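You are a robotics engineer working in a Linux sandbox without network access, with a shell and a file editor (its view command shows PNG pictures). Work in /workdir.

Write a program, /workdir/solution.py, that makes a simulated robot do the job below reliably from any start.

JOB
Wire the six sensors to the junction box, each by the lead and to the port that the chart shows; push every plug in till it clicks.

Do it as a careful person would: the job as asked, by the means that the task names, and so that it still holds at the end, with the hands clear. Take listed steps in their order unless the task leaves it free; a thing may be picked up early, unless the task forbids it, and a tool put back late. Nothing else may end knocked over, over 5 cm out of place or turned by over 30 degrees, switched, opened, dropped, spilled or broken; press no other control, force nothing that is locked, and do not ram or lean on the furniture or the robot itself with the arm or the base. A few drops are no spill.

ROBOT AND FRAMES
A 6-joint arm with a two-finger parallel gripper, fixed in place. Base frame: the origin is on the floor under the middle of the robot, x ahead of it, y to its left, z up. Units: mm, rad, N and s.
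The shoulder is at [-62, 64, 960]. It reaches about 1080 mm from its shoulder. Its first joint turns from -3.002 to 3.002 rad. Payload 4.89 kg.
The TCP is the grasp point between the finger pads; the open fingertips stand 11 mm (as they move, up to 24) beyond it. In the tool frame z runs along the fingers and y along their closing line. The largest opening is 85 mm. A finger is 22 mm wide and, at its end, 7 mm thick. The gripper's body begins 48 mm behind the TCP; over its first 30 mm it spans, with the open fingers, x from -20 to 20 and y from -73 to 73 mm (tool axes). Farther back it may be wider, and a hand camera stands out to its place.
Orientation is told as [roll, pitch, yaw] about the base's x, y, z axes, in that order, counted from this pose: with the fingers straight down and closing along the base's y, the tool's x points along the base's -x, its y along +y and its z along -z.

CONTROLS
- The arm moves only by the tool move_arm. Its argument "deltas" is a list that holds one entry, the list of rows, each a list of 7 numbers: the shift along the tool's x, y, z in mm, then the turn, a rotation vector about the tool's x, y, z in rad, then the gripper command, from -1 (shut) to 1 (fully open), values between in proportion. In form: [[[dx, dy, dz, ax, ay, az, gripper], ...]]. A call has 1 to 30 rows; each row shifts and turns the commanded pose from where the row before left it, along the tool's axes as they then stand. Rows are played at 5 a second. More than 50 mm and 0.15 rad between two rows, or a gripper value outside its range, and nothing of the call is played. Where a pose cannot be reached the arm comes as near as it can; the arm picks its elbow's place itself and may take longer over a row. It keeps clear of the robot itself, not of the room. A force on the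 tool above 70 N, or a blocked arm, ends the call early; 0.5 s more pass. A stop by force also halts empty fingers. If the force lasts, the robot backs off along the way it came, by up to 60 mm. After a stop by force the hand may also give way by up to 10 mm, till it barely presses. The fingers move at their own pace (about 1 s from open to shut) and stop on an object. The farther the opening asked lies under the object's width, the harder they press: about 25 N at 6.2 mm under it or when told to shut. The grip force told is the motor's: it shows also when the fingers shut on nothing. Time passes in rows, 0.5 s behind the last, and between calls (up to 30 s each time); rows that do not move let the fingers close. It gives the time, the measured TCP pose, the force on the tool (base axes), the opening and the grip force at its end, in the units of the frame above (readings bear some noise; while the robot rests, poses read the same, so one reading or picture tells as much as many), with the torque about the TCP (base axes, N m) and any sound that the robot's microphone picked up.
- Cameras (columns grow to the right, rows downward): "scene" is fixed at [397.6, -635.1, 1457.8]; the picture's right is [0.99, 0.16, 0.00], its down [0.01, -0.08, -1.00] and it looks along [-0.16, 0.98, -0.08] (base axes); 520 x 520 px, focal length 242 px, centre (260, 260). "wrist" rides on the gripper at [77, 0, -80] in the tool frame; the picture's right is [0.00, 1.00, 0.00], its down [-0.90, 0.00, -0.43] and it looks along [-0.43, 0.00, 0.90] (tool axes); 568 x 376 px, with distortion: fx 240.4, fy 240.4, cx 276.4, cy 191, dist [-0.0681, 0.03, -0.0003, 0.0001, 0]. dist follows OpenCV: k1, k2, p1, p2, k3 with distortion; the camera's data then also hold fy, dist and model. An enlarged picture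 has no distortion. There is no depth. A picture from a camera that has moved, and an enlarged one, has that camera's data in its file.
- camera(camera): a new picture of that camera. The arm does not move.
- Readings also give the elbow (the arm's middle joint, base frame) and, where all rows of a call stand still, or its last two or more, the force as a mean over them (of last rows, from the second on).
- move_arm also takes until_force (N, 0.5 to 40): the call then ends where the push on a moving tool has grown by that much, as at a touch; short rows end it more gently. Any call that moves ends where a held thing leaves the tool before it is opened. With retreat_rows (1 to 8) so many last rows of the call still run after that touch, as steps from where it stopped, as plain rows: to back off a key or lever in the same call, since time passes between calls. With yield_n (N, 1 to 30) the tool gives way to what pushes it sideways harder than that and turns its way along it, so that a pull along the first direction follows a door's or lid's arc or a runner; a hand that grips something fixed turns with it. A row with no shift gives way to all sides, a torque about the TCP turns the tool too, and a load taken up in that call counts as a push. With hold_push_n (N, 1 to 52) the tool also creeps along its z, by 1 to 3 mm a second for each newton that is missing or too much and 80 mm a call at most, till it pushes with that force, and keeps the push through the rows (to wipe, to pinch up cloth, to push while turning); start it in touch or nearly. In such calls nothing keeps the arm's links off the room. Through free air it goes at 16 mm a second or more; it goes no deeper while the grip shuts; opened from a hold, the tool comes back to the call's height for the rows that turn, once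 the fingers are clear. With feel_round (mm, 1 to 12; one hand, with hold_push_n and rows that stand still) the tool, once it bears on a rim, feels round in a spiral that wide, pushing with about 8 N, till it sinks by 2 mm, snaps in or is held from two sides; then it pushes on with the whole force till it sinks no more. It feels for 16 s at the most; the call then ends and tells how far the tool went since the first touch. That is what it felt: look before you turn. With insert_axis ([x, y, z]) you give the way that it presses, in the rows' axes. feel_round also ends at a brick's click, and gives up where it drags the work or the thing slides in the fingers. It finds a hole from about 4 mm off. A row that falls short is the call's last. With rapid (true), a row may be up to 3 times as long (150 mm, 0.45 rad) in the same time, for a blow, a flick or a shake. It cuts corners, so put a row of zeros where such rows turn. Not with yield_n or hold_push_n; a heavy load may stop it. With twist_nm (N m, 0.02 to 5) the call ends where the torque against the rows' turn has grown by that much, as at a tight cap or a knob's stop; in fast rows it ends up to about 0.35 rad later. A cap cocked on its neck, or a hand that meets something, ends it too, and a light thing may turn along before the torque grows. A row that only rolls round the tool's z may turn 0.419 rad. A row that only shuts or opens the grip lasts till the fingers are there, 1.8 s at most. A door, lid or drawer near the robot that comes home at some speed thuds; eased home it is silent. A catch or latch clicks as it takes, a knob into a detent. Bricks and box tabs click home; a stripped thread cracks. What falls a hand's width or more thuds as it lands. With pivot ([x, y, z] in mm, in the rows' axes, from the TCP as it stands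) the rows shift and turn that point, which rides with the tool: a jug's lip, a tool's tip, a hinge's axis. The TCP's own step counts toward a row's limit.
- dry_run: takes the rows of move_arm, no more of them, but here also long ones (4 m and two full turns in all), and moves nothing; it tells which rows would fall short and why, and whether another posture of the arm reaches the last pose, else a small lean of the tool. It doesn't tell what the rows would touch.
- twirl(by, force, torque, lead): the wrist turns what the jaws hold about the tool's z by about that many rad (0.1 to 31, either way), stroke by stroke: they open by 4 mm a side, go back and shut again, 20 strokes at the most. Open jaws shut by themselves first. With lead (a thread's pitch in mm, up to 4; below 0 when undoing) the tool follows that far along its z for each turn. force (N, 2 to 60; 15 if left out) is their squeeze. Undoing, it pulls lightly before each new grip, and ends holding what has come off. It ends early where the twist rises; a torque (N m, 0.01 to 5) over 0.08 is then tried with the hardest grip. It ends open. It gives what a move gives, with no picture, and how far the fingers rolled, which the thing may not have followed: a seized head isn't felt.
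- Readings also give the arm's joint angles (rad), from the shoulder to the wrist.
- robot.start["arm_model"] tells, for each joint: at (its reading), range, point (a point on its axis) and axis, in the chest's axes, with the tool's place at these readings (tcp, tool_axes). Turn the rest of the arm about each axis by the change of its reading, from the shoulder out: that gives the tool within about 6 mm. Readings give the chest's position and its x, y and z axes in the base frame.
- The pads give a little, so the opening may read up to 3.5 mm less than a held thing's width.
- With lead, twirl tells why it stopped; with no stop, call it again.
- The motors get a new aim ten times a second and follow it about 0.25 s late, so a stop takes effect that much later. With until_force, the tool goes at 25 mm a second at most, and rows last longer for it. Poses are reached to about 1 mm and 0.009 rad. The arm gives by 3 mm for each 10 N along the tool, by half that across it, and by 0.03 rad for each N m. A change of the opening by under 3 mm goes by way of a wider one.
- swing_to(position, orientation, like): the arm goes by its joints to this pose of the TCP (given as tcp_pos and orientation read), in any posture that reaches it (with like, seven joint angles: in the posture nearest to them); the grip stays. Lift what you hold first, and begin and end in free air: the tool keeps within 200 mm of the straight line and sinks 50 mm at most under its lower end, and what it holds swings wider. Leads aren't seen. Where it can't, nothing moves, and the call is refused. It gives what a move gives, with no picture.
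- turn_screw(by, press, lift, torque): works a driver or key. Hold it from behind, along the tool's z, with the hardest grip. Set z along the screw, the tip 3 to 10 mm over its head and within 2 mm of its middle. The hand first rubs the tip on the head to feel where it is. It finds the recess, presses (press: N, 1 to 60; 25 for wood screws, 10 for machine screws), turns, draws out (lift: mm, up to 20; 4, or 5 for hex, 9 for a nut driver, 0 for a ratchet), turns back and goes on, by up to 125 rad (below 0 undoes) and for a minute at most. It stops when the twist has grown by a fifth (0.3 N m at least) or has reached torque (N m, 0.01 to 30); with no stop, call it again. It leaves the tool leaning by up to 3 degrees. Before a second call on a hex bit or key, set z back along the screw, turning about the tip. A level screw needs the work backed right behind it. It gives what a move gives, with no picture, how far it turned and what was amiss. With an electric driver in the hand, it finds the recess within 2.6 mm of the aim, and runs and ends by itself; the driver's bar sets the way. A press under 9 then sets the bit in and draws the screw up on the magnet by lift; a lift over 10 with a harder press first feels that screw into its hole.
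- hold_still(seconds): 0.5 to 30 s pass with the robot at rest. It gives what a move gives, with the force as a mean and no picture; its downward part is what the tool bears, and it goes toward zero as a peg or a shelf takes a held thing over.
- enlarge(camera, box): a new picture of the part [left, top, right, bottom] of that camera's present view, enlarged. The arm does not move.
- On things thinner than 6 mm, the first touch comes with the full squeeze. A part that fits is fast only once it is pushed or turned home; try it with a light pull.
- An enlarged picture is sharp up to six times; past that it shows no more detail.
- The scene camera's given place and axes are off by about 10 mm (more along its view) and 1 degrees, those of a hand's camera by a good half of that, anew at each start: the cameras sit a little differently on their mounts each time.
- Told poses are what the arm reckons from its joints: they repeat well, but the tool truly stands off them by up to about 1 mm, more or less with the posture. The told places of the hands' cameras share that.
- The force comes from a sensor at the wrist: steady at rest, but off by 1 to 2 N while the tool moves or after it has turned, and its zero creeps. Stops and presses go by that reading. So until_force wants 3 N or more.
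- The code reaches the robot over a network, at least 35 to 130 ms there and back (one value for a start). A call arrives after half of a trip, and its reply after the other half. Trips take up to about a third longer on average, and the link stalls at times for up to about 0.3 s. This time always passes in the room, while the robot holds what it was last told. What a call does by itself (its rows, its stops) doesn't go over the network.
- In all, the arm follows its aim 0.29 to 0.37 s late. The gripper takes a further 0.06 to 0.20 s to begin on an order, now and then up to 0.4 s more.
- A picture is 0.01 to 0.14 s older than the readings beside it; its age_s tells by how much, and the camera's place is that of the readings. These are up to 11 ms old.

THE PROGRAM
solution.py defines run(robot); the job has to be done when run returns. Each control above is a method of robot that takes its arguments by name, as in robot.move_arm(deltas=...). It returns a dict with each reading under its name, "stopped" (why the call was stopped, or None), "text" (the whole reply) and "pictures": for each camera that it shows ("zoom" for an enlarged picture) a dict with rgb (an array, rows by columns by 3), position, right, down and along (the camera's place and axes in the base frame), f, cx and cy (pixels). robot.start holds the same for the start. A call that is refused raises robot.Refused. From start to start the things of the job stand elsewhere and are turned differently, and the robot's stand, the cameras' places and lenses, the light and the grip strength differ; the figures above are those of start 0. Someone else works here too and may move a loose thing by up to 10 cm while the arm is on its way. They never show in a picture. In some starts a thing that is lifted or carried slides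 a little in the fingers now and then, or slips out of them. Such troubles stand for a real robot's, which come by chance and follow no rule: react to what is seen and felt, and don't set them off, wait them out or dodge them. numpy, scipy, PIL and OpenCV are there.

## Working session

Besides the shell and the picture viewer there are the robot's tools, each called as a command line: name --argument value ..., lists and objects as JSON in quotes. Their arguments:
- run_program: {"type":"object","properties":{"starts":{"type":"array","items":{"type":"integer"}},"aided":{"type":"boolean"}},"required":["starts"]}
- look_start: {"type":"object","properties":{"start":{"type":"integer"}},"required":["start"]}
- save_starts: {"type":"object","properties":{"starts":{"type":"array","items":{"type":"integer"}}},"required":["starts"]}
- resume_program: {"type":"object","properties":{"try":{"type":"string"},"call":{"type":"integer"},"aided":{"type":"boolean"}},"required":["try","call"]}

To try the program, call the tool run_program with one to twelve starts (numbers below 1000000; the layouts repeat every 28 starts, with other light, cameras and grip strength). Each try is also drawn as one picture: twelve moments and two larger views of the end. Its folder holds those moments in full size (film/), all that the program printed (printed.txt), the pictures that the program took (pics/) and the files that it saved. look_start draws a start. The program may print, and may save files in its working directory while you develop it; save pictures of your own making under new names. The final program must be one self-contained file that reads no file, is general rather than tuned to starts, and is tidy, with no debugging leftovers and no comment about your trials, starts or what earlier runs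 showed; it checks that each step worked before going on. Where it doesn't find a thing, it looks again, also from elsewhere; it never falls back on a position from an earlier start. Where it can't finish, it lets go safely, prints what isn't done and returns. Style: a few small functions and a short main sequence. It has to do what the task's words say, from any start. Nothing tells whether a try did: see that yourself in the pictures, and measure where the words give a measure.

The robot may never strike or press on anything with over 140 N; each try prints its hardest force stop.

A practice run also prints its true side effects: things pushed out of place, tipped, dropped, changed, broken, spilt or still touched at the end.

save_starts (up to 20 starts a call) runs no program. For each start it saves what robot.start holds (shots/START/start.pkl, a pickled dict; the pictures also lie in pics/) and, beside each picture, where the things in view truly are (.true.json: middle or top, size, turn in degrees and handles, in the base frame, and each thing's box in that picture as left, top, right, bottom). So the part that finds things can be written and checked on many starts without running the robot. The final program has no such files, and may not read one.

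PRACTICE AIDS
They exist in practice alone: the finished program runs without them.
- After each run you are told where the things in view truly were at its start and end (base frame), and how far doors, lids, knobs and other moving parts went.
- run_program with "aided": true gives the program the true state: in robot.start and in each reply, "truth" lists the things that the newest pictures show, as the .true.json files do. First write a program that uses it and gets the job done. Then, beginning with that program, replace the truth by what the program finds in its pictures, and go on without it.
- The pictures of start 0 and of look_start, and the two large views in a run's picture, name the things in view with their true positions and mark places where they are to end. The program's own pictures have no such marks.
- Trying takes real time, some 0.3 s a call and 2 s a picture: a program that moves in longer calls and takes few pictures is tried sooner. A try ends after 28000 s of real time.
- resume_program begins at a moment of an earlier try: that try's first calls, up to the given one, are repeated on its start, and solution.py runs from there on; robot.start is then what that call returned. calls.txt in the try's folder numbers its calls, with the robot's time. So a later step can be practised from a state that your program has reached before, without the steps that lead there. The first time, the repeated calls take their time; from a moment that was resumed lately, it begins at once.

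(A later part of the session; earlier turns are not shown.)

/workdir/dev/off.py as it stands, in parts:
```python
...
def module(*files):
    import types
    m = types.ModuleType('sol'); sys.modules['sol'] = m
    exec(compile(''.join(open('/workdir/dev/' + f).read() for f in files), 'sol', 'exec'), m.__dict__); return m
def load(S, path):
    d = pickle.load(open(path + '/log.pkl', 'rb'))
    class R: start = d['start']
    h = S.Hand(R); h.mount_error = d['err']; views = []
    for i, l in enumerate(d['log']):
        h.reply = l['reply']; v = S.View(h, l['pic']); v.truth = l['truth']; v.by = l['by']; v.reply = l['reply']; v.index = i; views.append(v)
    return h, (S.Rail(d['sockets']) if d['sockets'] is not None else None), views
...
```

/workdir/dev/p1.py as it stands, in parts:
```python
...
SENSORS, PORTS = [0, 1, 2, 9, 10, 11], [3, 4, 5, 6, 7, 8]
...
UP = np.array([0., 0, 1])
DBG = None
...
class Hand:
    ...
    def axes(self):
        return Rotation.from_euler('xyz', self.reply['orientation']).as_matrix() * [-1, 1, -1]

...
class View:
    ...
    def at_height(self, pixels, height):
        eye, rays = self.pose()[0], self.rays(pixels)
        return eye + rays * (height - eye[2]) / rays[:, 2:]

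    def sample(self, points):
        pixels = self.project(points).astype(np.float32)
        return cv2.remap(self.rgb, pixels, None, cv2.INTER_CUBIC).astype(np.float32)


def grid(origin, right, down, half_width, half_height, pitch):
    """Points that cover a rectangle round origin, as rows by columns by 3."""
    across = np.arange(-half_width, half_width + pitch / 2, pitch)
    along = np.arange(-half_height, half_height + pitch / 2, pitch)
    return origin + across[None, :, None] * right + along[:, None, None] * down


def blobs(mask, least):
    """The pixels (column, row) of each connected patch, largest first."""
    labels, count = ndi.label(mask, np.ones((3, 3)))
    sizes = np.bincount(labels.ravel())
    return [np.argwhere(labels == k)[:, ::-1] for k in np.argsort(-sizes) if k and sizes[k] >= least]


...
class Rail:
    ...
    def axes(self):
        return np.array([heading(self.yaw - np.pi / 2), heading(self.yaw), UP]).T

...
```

View /workdir/pics/m.png

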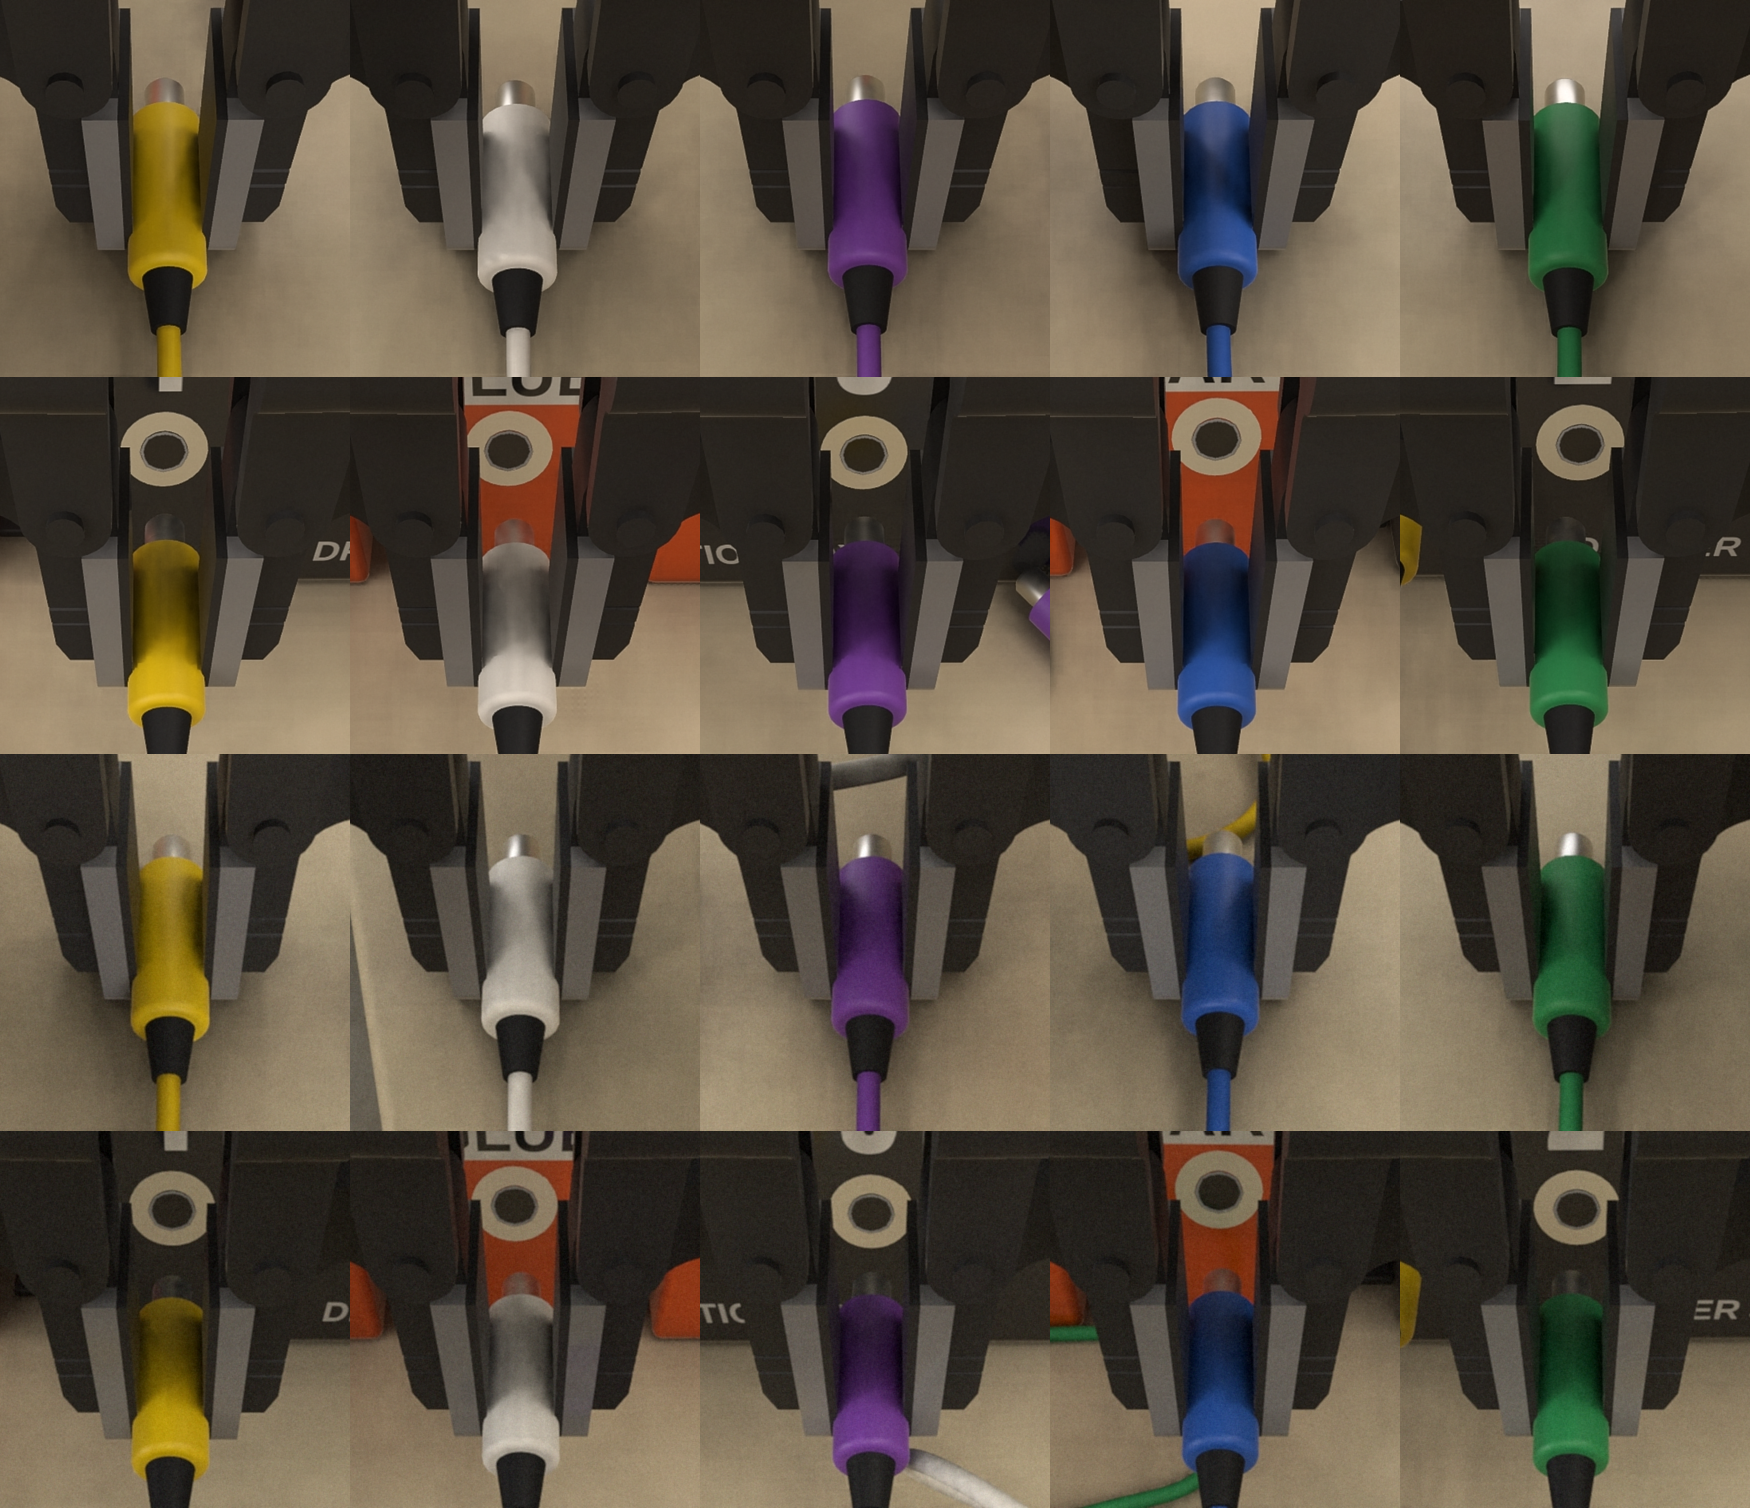

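```bash
cd /workdir && cat dev/p1.py
```

```text
"""Wire six sensors to a junction box as the chart behind it shows."""
from dataclasses import dataclass

import cv2
import numpy as np
from scipy import ndimage as ndi
from scipy.optimize import least_squares, linear_sum_assignment, minimize
from scipy.spatial.transform import Rotation

# Sizes of the parts, in mm.
SOCKET_X = np.array([-295., -235, -175, -100, -60, -20, 20, 60, 100, 175, 235, 295])
SENSORS, PORTS = [0, 1, 2, 9, 10, 11], [3, 4, 5, 6, 7, 8]
SOCKET_HEIGHT = 45.
UP = np.array([0., 0, 1])
DBG = None


class GiveUp(Exception):
    """The job cannot be carried on."""


def heading(yaw):
    return np.array([np.cos(yaw), np.sin(yaw), 0.])


def tool_axes(yaw, tilt=0.):
    """The hand facing along yaw, its fingers leaning forward from straight down by tilt."""
    return Rotation.from_euler('ZY', [yaw, -tilt]).as_matrix() * [-1, 1, -1]


def camera_axes(picture):
    return np.array([picture['right'], picture['down'], picture['along']]).T


class Hand:
    """The arm, its gripper and its camera."""

    def __init__(self, robot):
        self.robot, self.reply, self.grip = robot, robot.start, 1.
        self.lens = robot.start['pictures']['wrist']
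        self.mount_axes = self.axes.T @ camera_axes(self.lens)
        self.mount_at = self.axes.T @ (self.lens['position'] - self.at)
        self.mount_error = np.zeros(6)
        model = robot.start['arm_model']
        joints, tcp, across = np.array(model['point']), np.array(model['tcp']), np.array(model['axis'][1])
        links = np.diff([*joints[2:], tcp], axis=0)
        upper, fore, _, wrist, drop = np.linalg.norm(np.cross(links, across), axis=1)
        self.base = joints[0] + robot.start['chest position']
        self.offset = (tcp - joints[0]) @ across
        self.length, self.wrist = upper + fore, (wrist, drop + abs(links[3, 2]))

    @property
    def at(self):
        return np.array(self.reply['tcp_pos'], float)

    @property
    def axes(self):
        return Rotation.from_euler('xyz', self.reply['orientation']).as_matrix() * [-1, 1, -1]

    @property
    def yaw(self):
        """The way the hand faces, counted on through the wrist's whole travel."""
        joints, side = self.reply['joint angles'], self.axes[:, 1]
        wound = joints[0] - joints[-1]
        return wound + wrap(np.arctan2(-side[0], side[1]) - wound)

    def spare_reach(self, at):
        """How much farther out than `at` the upright hand could go."""
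        x, y, z = np.moveaxis(at - self.base, -1, 0)
        out = np.sqrt(self.length ** 2 - (z + self.wrist[1]) ** 2) + self.wrist[0]
        return np.hypot(out, self.offset) - np.hypot(x, y)

    def within_reach(self, at, margin):
        outward = (at - self.base) * [1, 1, 0]
        return at + outward / np.linalg.norm(outward) * min(0, self.spare_reach(at) - margin)

    def possible_yaw(self, at, yaw):
        """The yaw nearest to the wanted one that the wrist can turn to there."""
        x, y, _ = at - self.base
        arm = np.arctan2(y, x) - np.arcsin(self.offset / np.hypot(x, y))
        return arm + np.clip(wrap(yaw - arm), -2.92, 2.92)

    def play(self, rows, **options):
        rows = [[*map(float, row), self.grip] for row in rows]
        self.heard = ''
        for first in range(0, len(rows), 30):
            self.reply = self.robot.move_arm(deltas=[rows[first:first + 30]], **options)
            self.heard += str(self.reply.get('heard', ''))
            if self.reply['stopped']:
                return False
        return True

    def go(self, at, yaw=None, tilt=0., step=45., **options):
        """Move in a straight line and come to rest. False if the move was stopped."""
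        spin = 0 if yaw is None else self.possible_yaw(at, yaw) - self.yaw
        axes, shift = self.axes, at - self.at
        lean = Rotation.from_matrix(axes.T @ tool_axes(self.yaw, tilt)).as_rotvec()
        count = int(max(np.linalg.norm(shift) / step, (abs(spin) + np.linalg.norm(lean)) / .14)) + 1
        rows, before = [], axes
        for share in np.arange(1, count + 1) / count:
            after = turn(UP * spin * share) @ axes @ turn(lean * share)
            rows.append([*(before.T @ shift / count), *Rotation.from_matrix(before.T @ after).as_rotvec()])
            before = after
        return self.play(rows + [np.zeros(6)] * 2, **options)

    def shift(self, by, step=45., **options):
        """Move by so much, without turning. False if the move was stopped."""
        count = int(np.linalg.norm(by) / step) + 1
        return self.play([[*(self.axes.T @ by / count), 0, 0, 0]] * count + [np.zeros(6)] * 2, **options)

    def open(self, gap):
        self.grip = float(np.clip(gap / 42.5 - 1, -1, 1))
        self.play([np.zeros(6)] * 2)
        return self.reply['finger_gap']

    def look(self, box=None):
        if box is None:
            picture = self.robot.camera(camera='wrist')['pictures']['wrist']
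        else:
            picture = self.robot.enlarge(camera='wrist', box=[int(edge) for edge in box])['pictures']['zoom']
        return View(self, picture)

    def look_at(self, point, size):
        """An enlarged picture, so many of the camera's pixels high, round a point."""
        full = np.array(self.lens['rgb'].shape[1::-1])
        half = full / full[1] * size / 2
        middle = np.clip(View(self, self.lens, self.axes).project(point), half, full - half)
        return self.look([*(middle - half), *(middle + half)])


def turn(vector):
    return Rotation.from_rotvec(vector).as_matrix()


def wrap(angle):
    return (angle + np.pi) % (2 * np.pi) - np.pi


class View:
    """A picture of the hand camera, with the geometry that maps it to the room."""

    def __init__(self, hand, picture, tool=None):
        self.hand, self.rgb, self.tcp = hand, picture['rgb'], hand.at
        self.tool = camera_axes(picture) @ hand.mount_axes.T if tool is None else tool
        self.f, self.centre = picture['f'], np.array([picture['cx'], picture['cy']])
        self.dist = np.array(picture.get('dist', np.zeros(5)), float)

    def pose(self):
        error = self.hand.mount_error
        return (self.tcp + self.tool @ (self.hand.mount_at + error[:3]),
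                self.tool @ self.hand.mount_axes @ turn(error[3:]))

    def project(self, points):
        eye, axes = self.pose()
        local = (points - eye) @ axes
        flat = local[..., :2] / np.maximum(local[..., 2:], 1)
        r2 = np.minimum((flat ** 2).sum(-1, keepdims=True), 4)
        return self.centre + self.f * flat * (1 + self.dist[0] * r2 + self.dist[1] * r2 ** 2)

    def rays(self, pixels):
        flat = (np.reshape(pixels, (-1, 1, 2)) - self.centre) / self.f
        flat = cv2.undistortPoints(flat, np.eye(3), self.dist)[:, 0]
        return np.c_[flat, np.ones(len(flat))] @ self.pose()[1].T

    def at_height(self, pixels, height):
        eye, rays = self.pose()[0], self.rays(pixels)
        return eye + rays * (height - eye[2]) / rays[:, 2:]

    def sample(self, points):
        pixels = self.project(points).astype(np.float32)
        return cv2.remap(self.rgb, pixels, None, cv2.INTER_CUBIC).astype(np.float32)


def grid(origin, right, down, half_width, half_height, pitch):
    """Points that cover a rectangle round origin, as rows by columns by 3."""
    across = np.arange(-half_width, half_width + pitch / 2, pitch)
    along = np.arange(-half_height, half_height + pitch / 2, pitch)
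    return origin + across[None, :, None] * right + along[:, None, None] * down


def blobs(mask, least):
    """The pixels (column, row) of each connected patch, largest first."""
    labels, count = ndi.label(mask, np.ones((3, 3)))
    sizes = np.bincount(labels.ravel())
    return [np.argwhere(labels == k)[:, ::-1] for k in np.argsort(-sizes) if k and sizes[k] >= least]


@dataclass
class Rail:
    """The row of sensors and ports. yaw is the way in which a plug goes in."""
    sockets: np.ndarray

    @property
    def middle(self):
        return self.sockets.mean(0)

    @property
    def yaw(self):
        along = SOCKET_X @ self.sockets
        return np.arctan2(along[0], -along[1])

    @property
    def axes(self):
        return np.array([heading(self.yaw - np.pi / 2), heading(self.yaw), UP]).T

    @property
    def table(self):
        return self.middle[2] - SOCKET_HEIGHT

    def point(self, right, inward, up):
        return self.middle + self.axes @ [right, inward, up]


def spot_rail(view):
    """The rail's rough place, from the two groups of orange sensors; None unless both show."""
    hue, saturation, value = cv2.split(cv2.cvtColor(view.rgb, cv2.COLOR_RGB2HSV))
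    orange = (hue >= 5) & (hue <= 14) & (saturation > 165) & (value > 60)
    solid = ndi.binary_closing(ndi.binary_opening(orange, np.ones((3, 3))), np.ones((17, 17)))
    groups = blobs(solid, 600)[:2]
    if len(groups) < 2 or len(groups[1]) < .5 * len(groups[0]):
        return None
    eye = view.pose()[0]
    ends = view.at_height([group.mean(0) for group in groups], eye[2] - 1) - eye
    if np.cross(*ends)[2] > 0:
        ends = ends[::-1]
    span = SOCKET_X[SENSORS[4]] - SOCKET_X[SENSORS[1]]
    left, right = eye + ends * span / np.linalg.norm(ends[1] - ends[0])
    middle, along = (left + right) / 2, (right - left) / span
    if not 200 < np.linalg.norm(middle - eye) < 800:
        return None
    return Rail(middle - 12 * np.cross(UP, along) + np.outer(SOCKET_X, along))


def find_ring(view, rail, socket, reach):
    """The pixel at the middle of the pale ring round a socket; None if it is not clearly seen."""
    pitch = .4
    points = grid(socket, rail.axes[:, 0], -UP, 13 + min(reach, 18), 13 + reach, pitch)
    radius = np.linalg.norm(grid(0, rail.axes[:, 0], -UP, 10.8, 10.8, pitch), axis=2)
    blur = np.linalg.norm(socket - view.pose()[0]) / view.f / pitch
    ring = ndi.gaussian_filter(((radius > 5.2) & (radius < 9.8)).astype(np.float32), (1.2 * blur, .8 * blur))
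    score = cv2.matchTemplate(view.sample(points)[..., 2], ring, cv2.TM_CCOEFF_NORMED)
    peak = np.maximum(score - score.max() + .03, 0)
    if DBG is not None: DBG.append(score.max())
    if score.max() < .8 or peak.sum() > peak[1:-1, 1:-1].sum() + 1e-4:
        return None
    row, column = np.array(ndi.center_of_mass(peak)) + len(ring) // 2
    return view.project(points[0, 0] + pitch * (column * rail.axes[:, 0] - row * UP))


def adjust(hand, rail, sightings):
    """Fit the sockets' places and the camera's seat on the hand to all rings seen."""
    def model(x):
        hand.mount_error = x[:6] * [1, 1, 1, .002, .002, .002]
        along = heading(rail.yaw - np.pi / 2 + x[9] / 300) + UP * x[10] / 300
        return rail.middle + x[6:9] + np.outer(SOCKET_X, along) + x[11:].reshape(-1, 3)

    def misfit(x):
        sockets = model(x)
        errors = [(view.project(sockets[found]) - pixels).ravel() / .4 for view, found, pixels in sightings]
        return np.concatenate(errors + [x[:6] / 6, x[6:10] / 50, x[10:11], x[11:] / .4])

    fit = least_squares(misfit, np.zeros(11 + rail.sockets.size), loss='soft_l1')
    if 0: print('adjust', [len(s[1]) for s in sightings], fit.x[:11].round(2), np.sqrt(np.mean(fit.fun ** 2)).round(2), np.abs(fit.fun).max().round(1))
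    return Rail(model(fit.x))


def measure_rail(hand, rail):
    """Look at the sockets from several sides; None if they are not where the rail was thought to be."""
    sightings = []
    for right, back, up, turn, tilt in [(0, 200, 150, 0, .8), (-200, 70, 80, 0, .1), (-190, 110, 80, -.7, .5),
                                        (0, 70, 80, 0, .1), (0, 90, 80, 0, .9), (190, 110, 80, .7, .5),
                                        (200, 70, 80, 0, .1)]:
        hand.go(rail.point(right, -back, up), rail.yaw + turn, tilt)
        view = hand.look()
        rings = [find_ring(view, rail, socket, 12 if sightings else 35) for socket in rail.sockets]
        found = [k for k, ring in enumerate(rings) if ring is not None]
        if len(found) >= (2 if sightings else 8):
            sightings.append((view, found, np.array([rings[k] for k in found])))
            rail = adjust(hand, rail, sightings)
        elif not sightings:
            return None
    return rail if len(sightings) >= 5 else None


def find_rail(hand):
    """Search the space within reach, from above, for the rail, and measure it."""
    height = hand.at[2] + 30
    for bearing in (.9, 1.2, .6, 1.6, .2, 2.1, -.3, -.8):
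        for turn in (.6, 0):
            hand.go(heading(bearing) * 590 + UP * height, bearing + turn, .35)
            rail = spot_rail(hand.look())
            rail = rail and measure_rail(hand, rail)
            if rail:
                return rail
    raise GiveUp('the junction box was not found')
```

```bash
cd /workdir && cat dev/p2.py dev/t2.py dev/dbg.py dev/off.py dev/mont.py; ls runs; ls runs/008_start0
```

```text
# How things look, as red, green and blue over the table's own, and the shading they may have.
LOOKS = {
    'red': ((1.08, .45, .49), .45, 1.3), 'yellow': ((1.22, 1.13, .35), .45, 1.2),
    'blue': ((.37, .59, 1.23), .45, 1.3), 'green': ((.37, .86, .65), .45, 1.3),
    'purple': ((.7, .49, 1.15), .45, 1.3), 'white': ((1.28, 1.37, 1.56), .7, 1.2),
    'orange': ((1.2, .5, .2), .4, 1.3), 'grey': ((1.28, 1.37, 1.56), .33, .7),
    'black': ((1.28, 1.37, 1.56), 0, .33), 'table': ((1, 1, 1), .5, 1.25),
}
NAMES = np.array([*LOOKS, 'unseen'])
BODY, NOSE, BOOT, RADIUS = 32., 10., 12., 7.
CLEAR_ROWS = 228


def classify(rgb, table_colour):
    """The name in LOOKS that suits each pixel best, as an index into NAMES."""
    relative, misfits = rgb / np.float32(table_colour), []
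    for colour, darkest, lightest in LOOKS.values():
        colour = np.float32(colour)
        shade = np.clip(relative @ colour / (colour @ colour), darkest, lightest)
        misfits.append(((relative - shade[..., None] * colour) ** 2).sum(-1))
    return np.argmin(misfits, 0)


@dataclass
class Plug:
    """A plug on the table: the middle of its body, and the way its nose points."""
    colour: str
    at: np.ndarray
    yaw: float
    score: float

    def points(self, ahead, aside):
        ahead, aside = np.meshgrid(ahead, aside)
        return (self.at + ahead[..., None] * heading(self.yaw) + aside[..., None] * heading(self.yaw + np.pi / 2))


class TopView:
    """What lies on the table, as seen from straight above."""

    def __init__(self, views, rail, middle, half_size, pitch):
        self.pitch, self.rail = pitch, rail
        middle = np.r_[middle[:2], rail.table + RADIUS]
        self.points = grid(middle, heading(rail.yaw - np.pi / 2), heading(rail.yaw), *half_size, pitch)
        right, inward, _ = np.moveaxis((self.points - rail.middle) @ rail.axes, -1, 0)
        open_table = (inward < -2) | (np.abs(right) > RAIL_END)
        self.kinds = np.full(right.shape, len(LOOKS))
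        nearest = np.full(right.shape, np.inf)
        for view in views:
            pixels = view.project(self.points)
            shown = open_table & (pixels > 1).all(-1) & (pixels < np.array(view.rgb.shape[1::-1]) - 2).all(-1)
            distance = np.linalg.norm(self.points - view.pose()[0], axis=-1)
            best = shown & (distance < nearest)
            rgb = cv2.GaussianBlur(view.sample(self.points), (0, 0), .6)
            if best.any():
                table_colour = np.median(rgb[shown & (rgb[..., 0] > 1.2 * rgb[..., 2])], 0)
                self.kinds[best], nearest[best] = classify(rgb[best], table_colour), distance[best]

    def mask(self, *names):
        return np.isin(NAMES, names)[self.kinds]

    def read(self, image, points):
        """The values of a picture with this view's layout, at points in the room."""
        cells = ((points - self.points[0, 0]) @ self.rail.axes)[..., 1::-1] / self.pitch
        return ndi.map_coordinates(image, np.moveaxis(cells, -1, 0), output=float, order=1, mode='nearest')

    def plugs(self, colour):
        """The plugs of this colour, the most distinct first."""
        own, black = (ndi.gaussian_filter(self.mask(name).astype(float), 1 / self.pitch) for name in (colour, 'black'))
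        dark = np.maximum(black, ndi.gaussian_filter(self.mask('grey').astype(float), 1 / self.pitch) / 2)

        def score(x):
            plug = Plug(colour, np.r_[x[:2], self.points[0, 0, 2]], x[2] / 20, 0)
            body = self.read(own, plug.points(np.linspace(-15, 15, 11), np.linspace(-6, 6, 5))).mean()
            sides = self.read(own, plug.points(np.linspace(-15, 15, 7), [-9, 9])).mean()
            ends = self.read(own, plug.points([-18, -20, 18, 20], [-6, -3, 3, 6])).mean()
            boot = self.read(dark, plug.points(np.linspace(-26, -19, 4), [-1.5, 1.5])).mean()
            return body - .5 * sides - .3 * ends + .3 * boot

        thick, found = ndi.gaussian_filter(own, 5 / self.pitch), []
        peaks = (thick > .5) & (thick == ndi.maximum_filter(thick, int(12 / self.pitch)))
        for seed in self.points[peaks][np.argsort(-thick[peaks])][:12]:
            starts = [np.r_[seed[:2] + shift * heading(yaw)[:2], 20 * yaw]
                      for yaw in np.arange(0, 2 * np.pi, .3) for shift in (-7, 0, 7)]
            x = max(starts, key=score)
            fit = minimize(lambda x: -score(x), x, method='Nelder-Mead',
                           options=dict(initial_simplex=x + 2.5 * np.eye(4, 3), xatol=.1, fatol=.002))
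            found.append(Plug(colour, np.r_[fit.x[:2], seed[2]], wrap(fit.x[2] / 20), -fit.fun))
        found.sort(key=lambda plug: -plug.score)
        return [plug for k, plug in enumerate(found) if plug.score > PLUG_SCORE
                and all(np.linalg.norm(plug.at - other.at) > 12 for other in found[:k])]
RAIL_END = 370
PLUG_SCORE = .3

def survey(hand, rail):
    views = []
    for right in sorted((-280, 240), key=lambda x: np.linalg.norm(rail.point(x, 0, 0) - hand.at)):
        hand.go(hand.within_reach(rail.point(right, -130, 280), 40), rail.yaw)
        views += [hand.look([0, 0, 300, 228]), hand.look([268, 0, 568, 228])]
    return TopView(views, rail, rail.point(0, -120, 0), (640, 220), 1.4)

def run(robot):
    hand = Hand(robot)
    def say(t):
        r = hand.reply
        print(t, ((hand.at - S) @ rail.axes).round(1), 'F', (np.array(r['wrist_force']) @ rail.axes).round(1), r['finger_gap'], bool(r['stopped']), hand.heard)
    rail = find_rail(hand)
    hand.go(hand.within_reach(rail.point(0, -30, 330), 10), rail.yaw, .65); hand.look([90, 0, 470, 235])
    for x in (-235, 0, 235):
        hand.go(rail.point(x, -120, 80), rail.yaw, .7); hand.look_at(rail.point(x, 0, 15), 170)
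    top = survey(hand, rail)
    import random
    for colour, k, off in [('yellow', 3, (0, 0)), ('white', 10, (1.5, 0)), ('purple', 7, (0, 1.5)), ('blue', 2, (0, -2.5)), ('green', 4, (-2.5, 0))]:
        S = rail.sockets[k]
        plug = top.plugs(colour)[0]
        hand.go(plug.at + UP * 110, plug.yaw); hand.open(24)
        hand.go(plug.at + UP * 83, plug.yaw)
        near = TopView([hand.look([120, 20, 440, 228])], rail, plug.at, (70, 70), .5)
        plug = min(near.plugs(colour), key=lambda p: np.linalg.norm(p.at - plug.at))
        hand.go(plug.at + UP * 40, plug.yaw)
        hand.go(plug.at + UP * 18, plug.yaw, step=4, until_force=5)
        depth = hand.at[2] - plug.at[2]
        hand.open(0); hand.look_at(hand.at - 18 * UP, 130)
        hand.shift(UP * 70)
        hand.go(S + rail.axes @ [0, -150, 50], rail.yaw)
        goal = S + rail.axes @ [off[0], -48, depth + off[1]]
        hand.go(goal, rail.yaw); hand.go(goal, rail.yaw)
        hand.look_at(hand.at - 18 * UP + 15 * heading(rail.yaw), 130)
        hand.shift(heading(rail.yaw) * 17); say(colour)
        hand.shift(heading(rail.yaw) * 22, step=1.5, until_force=20); say(' push')
        if colour == 'yellow':
            for i in range(7):
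                hand.shift(-heading(rail.yaw) * 3, step=1); say(' pull')
            hand.shift(heading(rail.yaw) * 22, step=1.5, until_force=20); say(' push')
        hand.open(22); say(' open')
        hand.shift(UP * 60); hand.look_at(S, 130)

# ---- dev logging
import pickle
np.set_printoptions(precision=2, suppress=True, linewidth=170)
LOG = []
_look = Hand.look
def _logged(self, box=None, *a, **k):
    r0 = self.robot
    class Spy:
        def camera(s, **k): s.r = r0.camera(**k); return s.r
        def enlarge(s, **k): s.r = r0.enlarge(**k); return s.r
    spy = self.robot = Spy()
    try: v = _look(self, box, *a, **k)
    finally: self.robot = r0
    import inspect
    LOG.append(dict(pic=list(spy.r['pictures'].values())[0], reply={k: x for k, x in self.reply.items() if k not in ('truth', 'pictures')}, truth=spy.r.get('truth'), by=[f.function for f in inspect.stack()[1:4]], box=box))
    v.index = len(LOG) - 1
    return v
Hand.look = _logged
STATE = {}
_init = Hand.__init__
def _init2(self, robot):
    _init(self, robot); STATE['hand'] = self
Hand.__init__ = _init2
_find = find_rail
def find_rail(hand):
    STATE['rail'] = _find(hand); return STATE['rail']
_run = run
def run(robot):
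    try: _run(robot)
    finally:
        h = STATE['hand']
        pickle.dump(dict(log=LOG, start={k: v for k, v in robot.start.items()}, err=h.mount_error, sockets=STATE['rail'].sockets if 'rail' in STATE else None), open('log.pkl', 'wb'))
import pickle, sys, importlib.util, numpy as np, glob
np.set_printoptions(precision=2, suppress=True, linewidth=170)
def module(*files):
    import types
    m = types.ModuleType('sol'); sys.modules['sol'] = m
    exec(compile(''.join(open('/workdir/dev/' + f).read() for f in files), 'sol', 'exec'), m.__dict__); return m
def load(S, path):
    d = pickle.load(open(path + '/log.pkl', 'rb'))
    class R: start = d['start']
    h = S.Hand(R); h.mount_error = d['err']; views = []
    for i, l in enumerate(d['log']):
        h.reply = l['reply']; v = S.View(h, l['pic']); v.truth = l['truth']; v.by = l['by']; v.reply = l['reply']; v.index = i; views.append(v)
    return h, (S.Rail(d['sockets']) if d['sockets'] is not None else None), views
PAL = np.array([(220,30,30),(240,220,0),(30,60,255),(0,170,60),(160,40,220),(255,255,255),(255,130,0),(120,120,120),(0,0,0),(190,170,130),(60,40,40)],np.uint8)
def draw(S, T, plugs=(), sc=1):
    import cv2
    im = cv2.resize(PAL[T.kinds], None, fx=sc, fy=sc, interpolation=cv2.INTER_NEAREST)
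    def px(p): return tuple((((p - T.points[0,0]) @ T.rail.axes)[:2] / T.pitch * sc + sc/2).astype(int).tolist())
    for p in plugs:
        cv2.line(im, px(p.at), px(p.at + 35 * S.heading(p.yaw)), (0,255,255), 1); cv2.circle(im, px(p.at), 2, (0,255,255), -1)
    return im[::-1, :, ::-1].copy()
import sys, cv2, numpy as np
# usage: mont.py out cols scale rot files...
out, cols, sc, rot = sys.argv[1], int(sys.argv[2]), float(sys.argv[3]), int(sys.argv[4])
ims = []
for f in sys.argv[5:]:
    im = cv2.imread(f)
    if rot: im = im[::-1, ::-1].copy()
    im = cv2.resize(im, None, fx=sc, fy=sc, interpolation=cv2.INTER_CUBIC if sc > 1 else cv2.INTER_AREA)
    cv2.putText(im, '/'.join(f.split('/')[-3:])[-40:], (4, 14), cv2.FONT_HERSHEY_SIMPLEX, .45, (0, 255, 255), 1)
    ims.append(im)
h = max(i.shape[0] for i in ims); w = max(i.shape[1] for i in ims)
rows = (len(ims) + cols - 1) // cols
M = np.zeros((rows * h, cols * w, 3), np.uint8)
for k, im in enumerate(ims):
    M[k // cols * h:k // cols * h + im.shape[0], k % cols * w:k % cols * w + im.shape[1]] = im
cv2.imwrite(out, M)
002_start1
003_start0
004_start0
005_start0
006_start0
006_start1
006_start10
006_start11
006_start2
006_start3
006_start4
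006_start5
006_start6
006_start7
006_start8
006_start9
007_start0
007_start1
007_start11
007_start12
007_start2
007_start3
007_start6
007_start9
008_start0
008_start11
008_start12
calls.txt
film
film.png
log.pkl
pics
printed.txt
solution.py
```

```bash
cd /workdir && cat > dev/c0.py <<'E'
import sys; sys.path.insert(0,'dev')
from off import *
import cv2
S = module('p1.py','p2.py')
ims=[]
for p in ['runs/008_start0','runs/008_start11','runs/008_start12']:
    h, rail, V = load(S, p)
    for v in V[8:12]:
        ims.append(cv2.resize(v.rgb[::-1,::-1,::-1], (568,376)))
    print([v.rgb.shape for v in V[8:12]])
cv2.imwrite('o.png', np.vstack([np.hstack(ims[i*4:i*4+3]) for i in range(3)]))
E
python dev/c0.py
```

```text
[(377, 568, 3), (377, 568, 3), (377, 568, 3), (377, 568, 3)]
[(377, 568, 3), (377, 568, 3), (377, 568, 3), (377, 568, 3)]
[(377, 568, 3), (377, 568, 3), (377, 568, 3), (377, 568, 3)]
```

View /workdir/o.png

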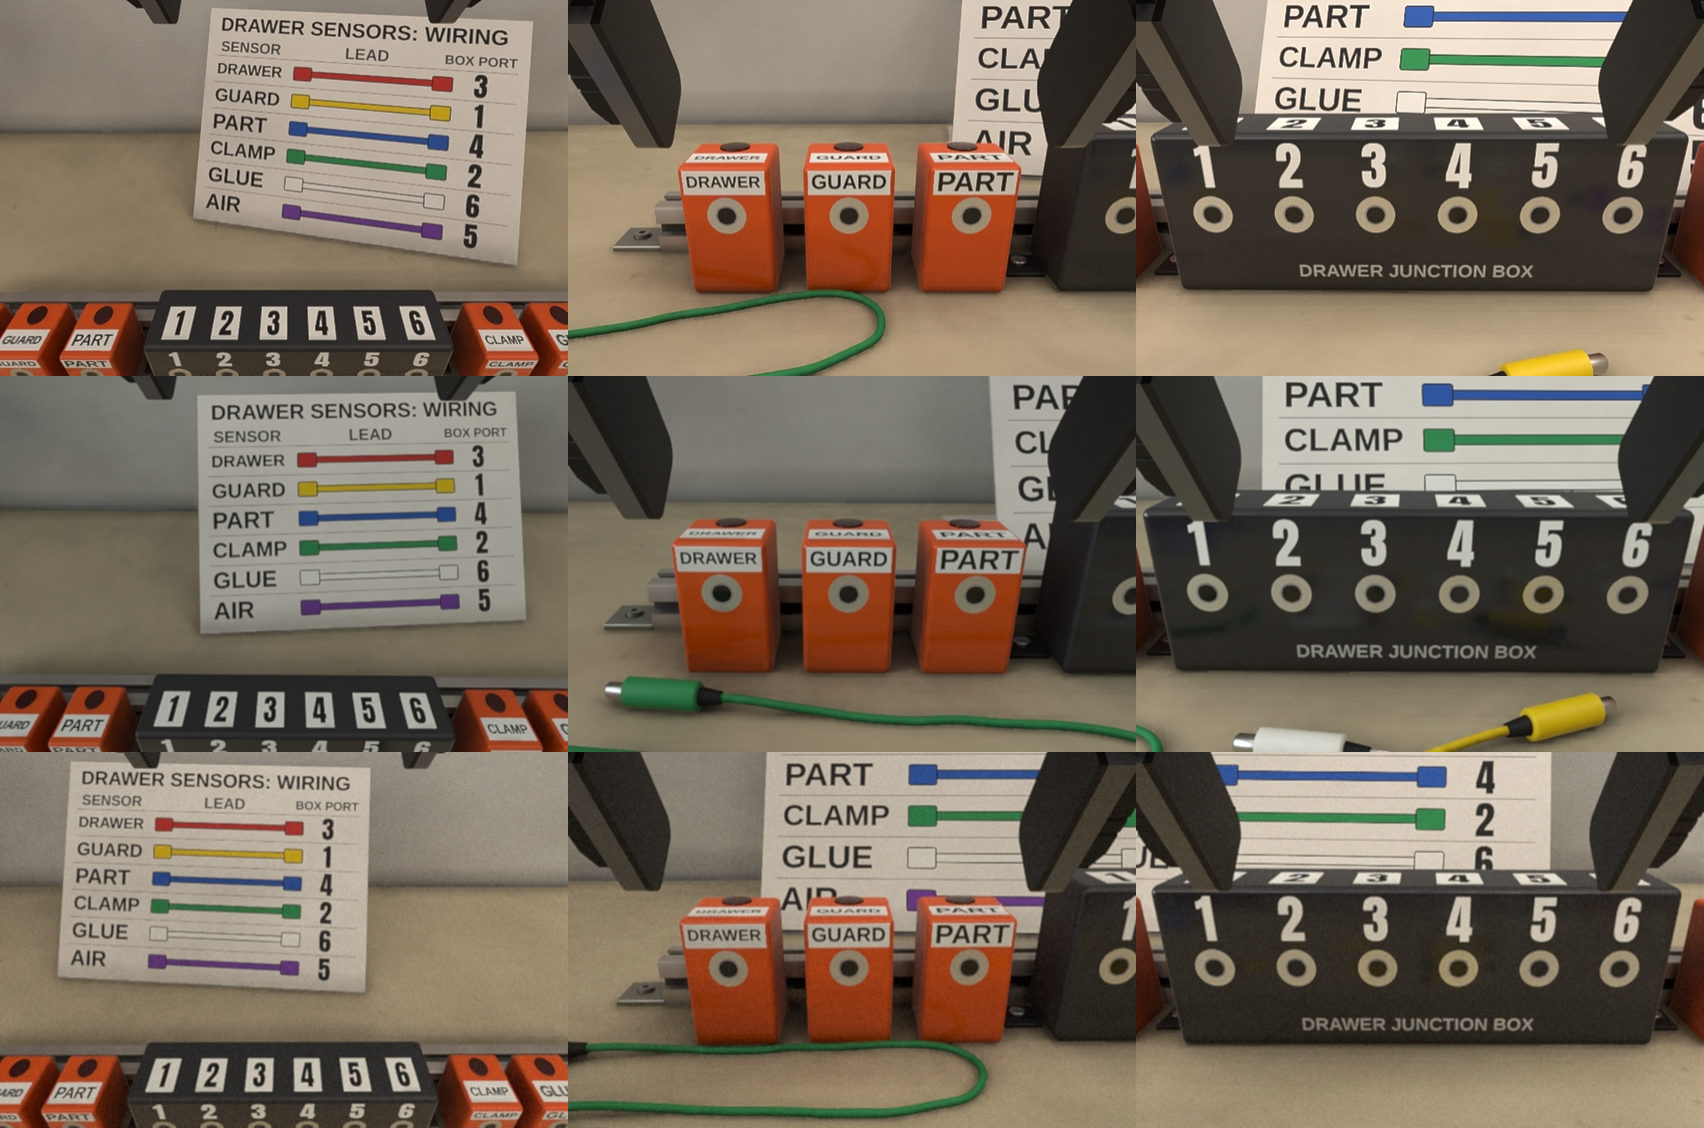

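```bash
cd /workdir && cat > dev/p3.py <<'E'


def glyph(rgb):
    """The writing in a patch, cut to its bounds and scaled to one size and contrast."""
    ink = np.abs(rgb[..., 0] - np.median(rgb[..., 0]))
    marks = ink > np.percentile(ink, 98) / 2
    inside = np.zeros_like(marks)
    inside[1:-1, 1:-1] = True
    marks &= ~ndi.binary_propagation(marks & ~inside, mask=marks)
    letters = blobs(marks, marks.sum() / 25)
    if not letters:
        return np.zeros(48 * 24)
    left, top, width, height = cv2.boundingRect(np.concatenate(letters))
    cut = cv2.resize(ink[top:top + height, left:left + width], (48, 24), interpolation=cv2.INTER_AREA)
    cut = cv2.GaussianBlur(cut, (0, 0), 1.2).ravel()
    return (cut - cut.mean()) / np.linalg.norm(cut - cut.mean())


def socket_labels(views, rail):
    """The writing above each socket."""
    labels = []
    for k, socket in enumerate(rail.sockets):
        above, half_size = (17, (23, 6.5)) if k in SENSORS else (25, (15, 14))
        view = min(views, key=lambda view: np.linalg.norm(view.tcp - socket))
        labels.append(glyph(view.sample(grid(socket + above * UP, rail.axes[:, 0], -UP, *half_size, .25))))
    return np.array(labels)


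def chart_bars(view, rail):
    """The two ends of each coloured lead drawn on the chart, from its top row down."""
    pixels = np.argwhere(np.ones(view.rgb.shape[:2]))[:, ::-1]
    behind = (view.at_height(pixels, rail.table + 60) - rail.middle) @ rail.axes[:, 1] > 85
    behind = behind.reshape(view.rgb.shape[:2])
    hue, saturation, value = cv2.split(cv2.cvtColor(cv2.blur(view.rgb, (3, 3)), cv2.COLOR_RGB2HSV))
    bars = {}
    for colour, own in HUES.items():
        alike = np.abs((hue.astype(int) - own + 90) % 180 - 90) < 14
        patches = blobs(alike & (saturation > (150 if colour == 'yellow' else 90)) & (value > 35) & behind, 150)
        if patches:
            middle = patches[0].mean(0)
            along = np.linalg.svd(patches[0] - middle, full_matrices=False)[2][0]
            along *= -np.sign(along[0])
            bars[colour] = middle + np.outer(np.percentile((patches[0] - middle) @ along, [1, 99]), along)
    return dict(sorted(bars.items(), key=lambda bar: -bar[1][:, 1].sum()))


def chart_rows(view, bars, labels):
    """(how sure, {colour: (sensor, port)}) for the best match of the chart's writing with the labels."""
    def match(across, sockets):
        cells = np.stack(np.meshgrid(np.linspace(*across, 160), np.linspace(-.48, .48, 56)), -1)
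        patches = [cv2.perspectiveTransform(np.float32(cells + [0, row]), warp) for row in range(6)]
        writing = [glyph(np.float32(cv2.remap(view.rgb, patch, None, cv2.INTER_CUBIC))) for patch in patches]
        likeness = writing @ labels[sockets].T
        rows, found = linear_sum_assignment(-likeness)
        if DBG is not None: DBG.append(likeness)
        return likeness[rows, found].min(), np.array(sockets)[found]

    readings = []
    for white_row in range(6):
        colours = list(bars)
        colours.insert(white_row, 'white')
        ends = [(end, colours.index(colour)) for colour in bars for end in (0, 1)]
        warp = cv2.findHomography(np.float32(ends), np.concatenate(list(bars.values())))[0]
        (words, sensors), (digits, ports) = match((-.62, -.02), SENSORS), match((1.04, 1.32), PORTS)
        readings.append((min(words, digits), dict(zip(colours, zip(sensors, ports)))))
    return max(readings, key=lambda reading: reading[0])
HUES = {'red': 178, 'yellow': 25, 'green': 72, 'blue': 110, 'purple': 137}
E
cat > dev/c1.py <<'E'
import sys; sys.path.insert(0,'dev')
from off import *
import cv2
S = module('p1.py','p2.py','p3.py')
for p in sorted(glob.glob('runs/007*')+glob.glob('runs/008*')):
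    try: h, rail, V = load(S, p)
    except Exception as e: print(p, e); continue
    if rail is None: continue
    if '008' in p: C, L = V[8:9], V[9:12]
    else: C, L = V[-8:-6], V[-6:-3]
    labels = S.socket_labels(L, rail)
    for c in C:
        bars = S.chart_bars(c, rail)
        if len(bars) < 5: print(p, list(bars)); continue
        S.DBG = []
        s, w = S.chart_rows(c, bars, labels)
        print(p, round(s,2), {k: tuple(map(int,v)) for k, v in w.items()}, np.diag(S.DBG[8]), S.DBG[9].max(1), [round(float(np.sort(d,1)[:,-2].max()),2) for d in S.DBG[8:10]])
E
python dev/c1.py
```

```text
sol:405: RuntimeWarning: invalid value encountered in divide
Traceback (most recent call last):
  File "/workdir/dev/c1.py", line 16, in <module>
    s, w = S.chart_rows(c, bars, labels)
           ~~~~~~~~~~~~^^^^^^^^^^^^^^^^^
  File "sol", line 453, in chart_rows
  File "sol", line 443, in match
ValueError: matrix contains invalid numeric entries
```

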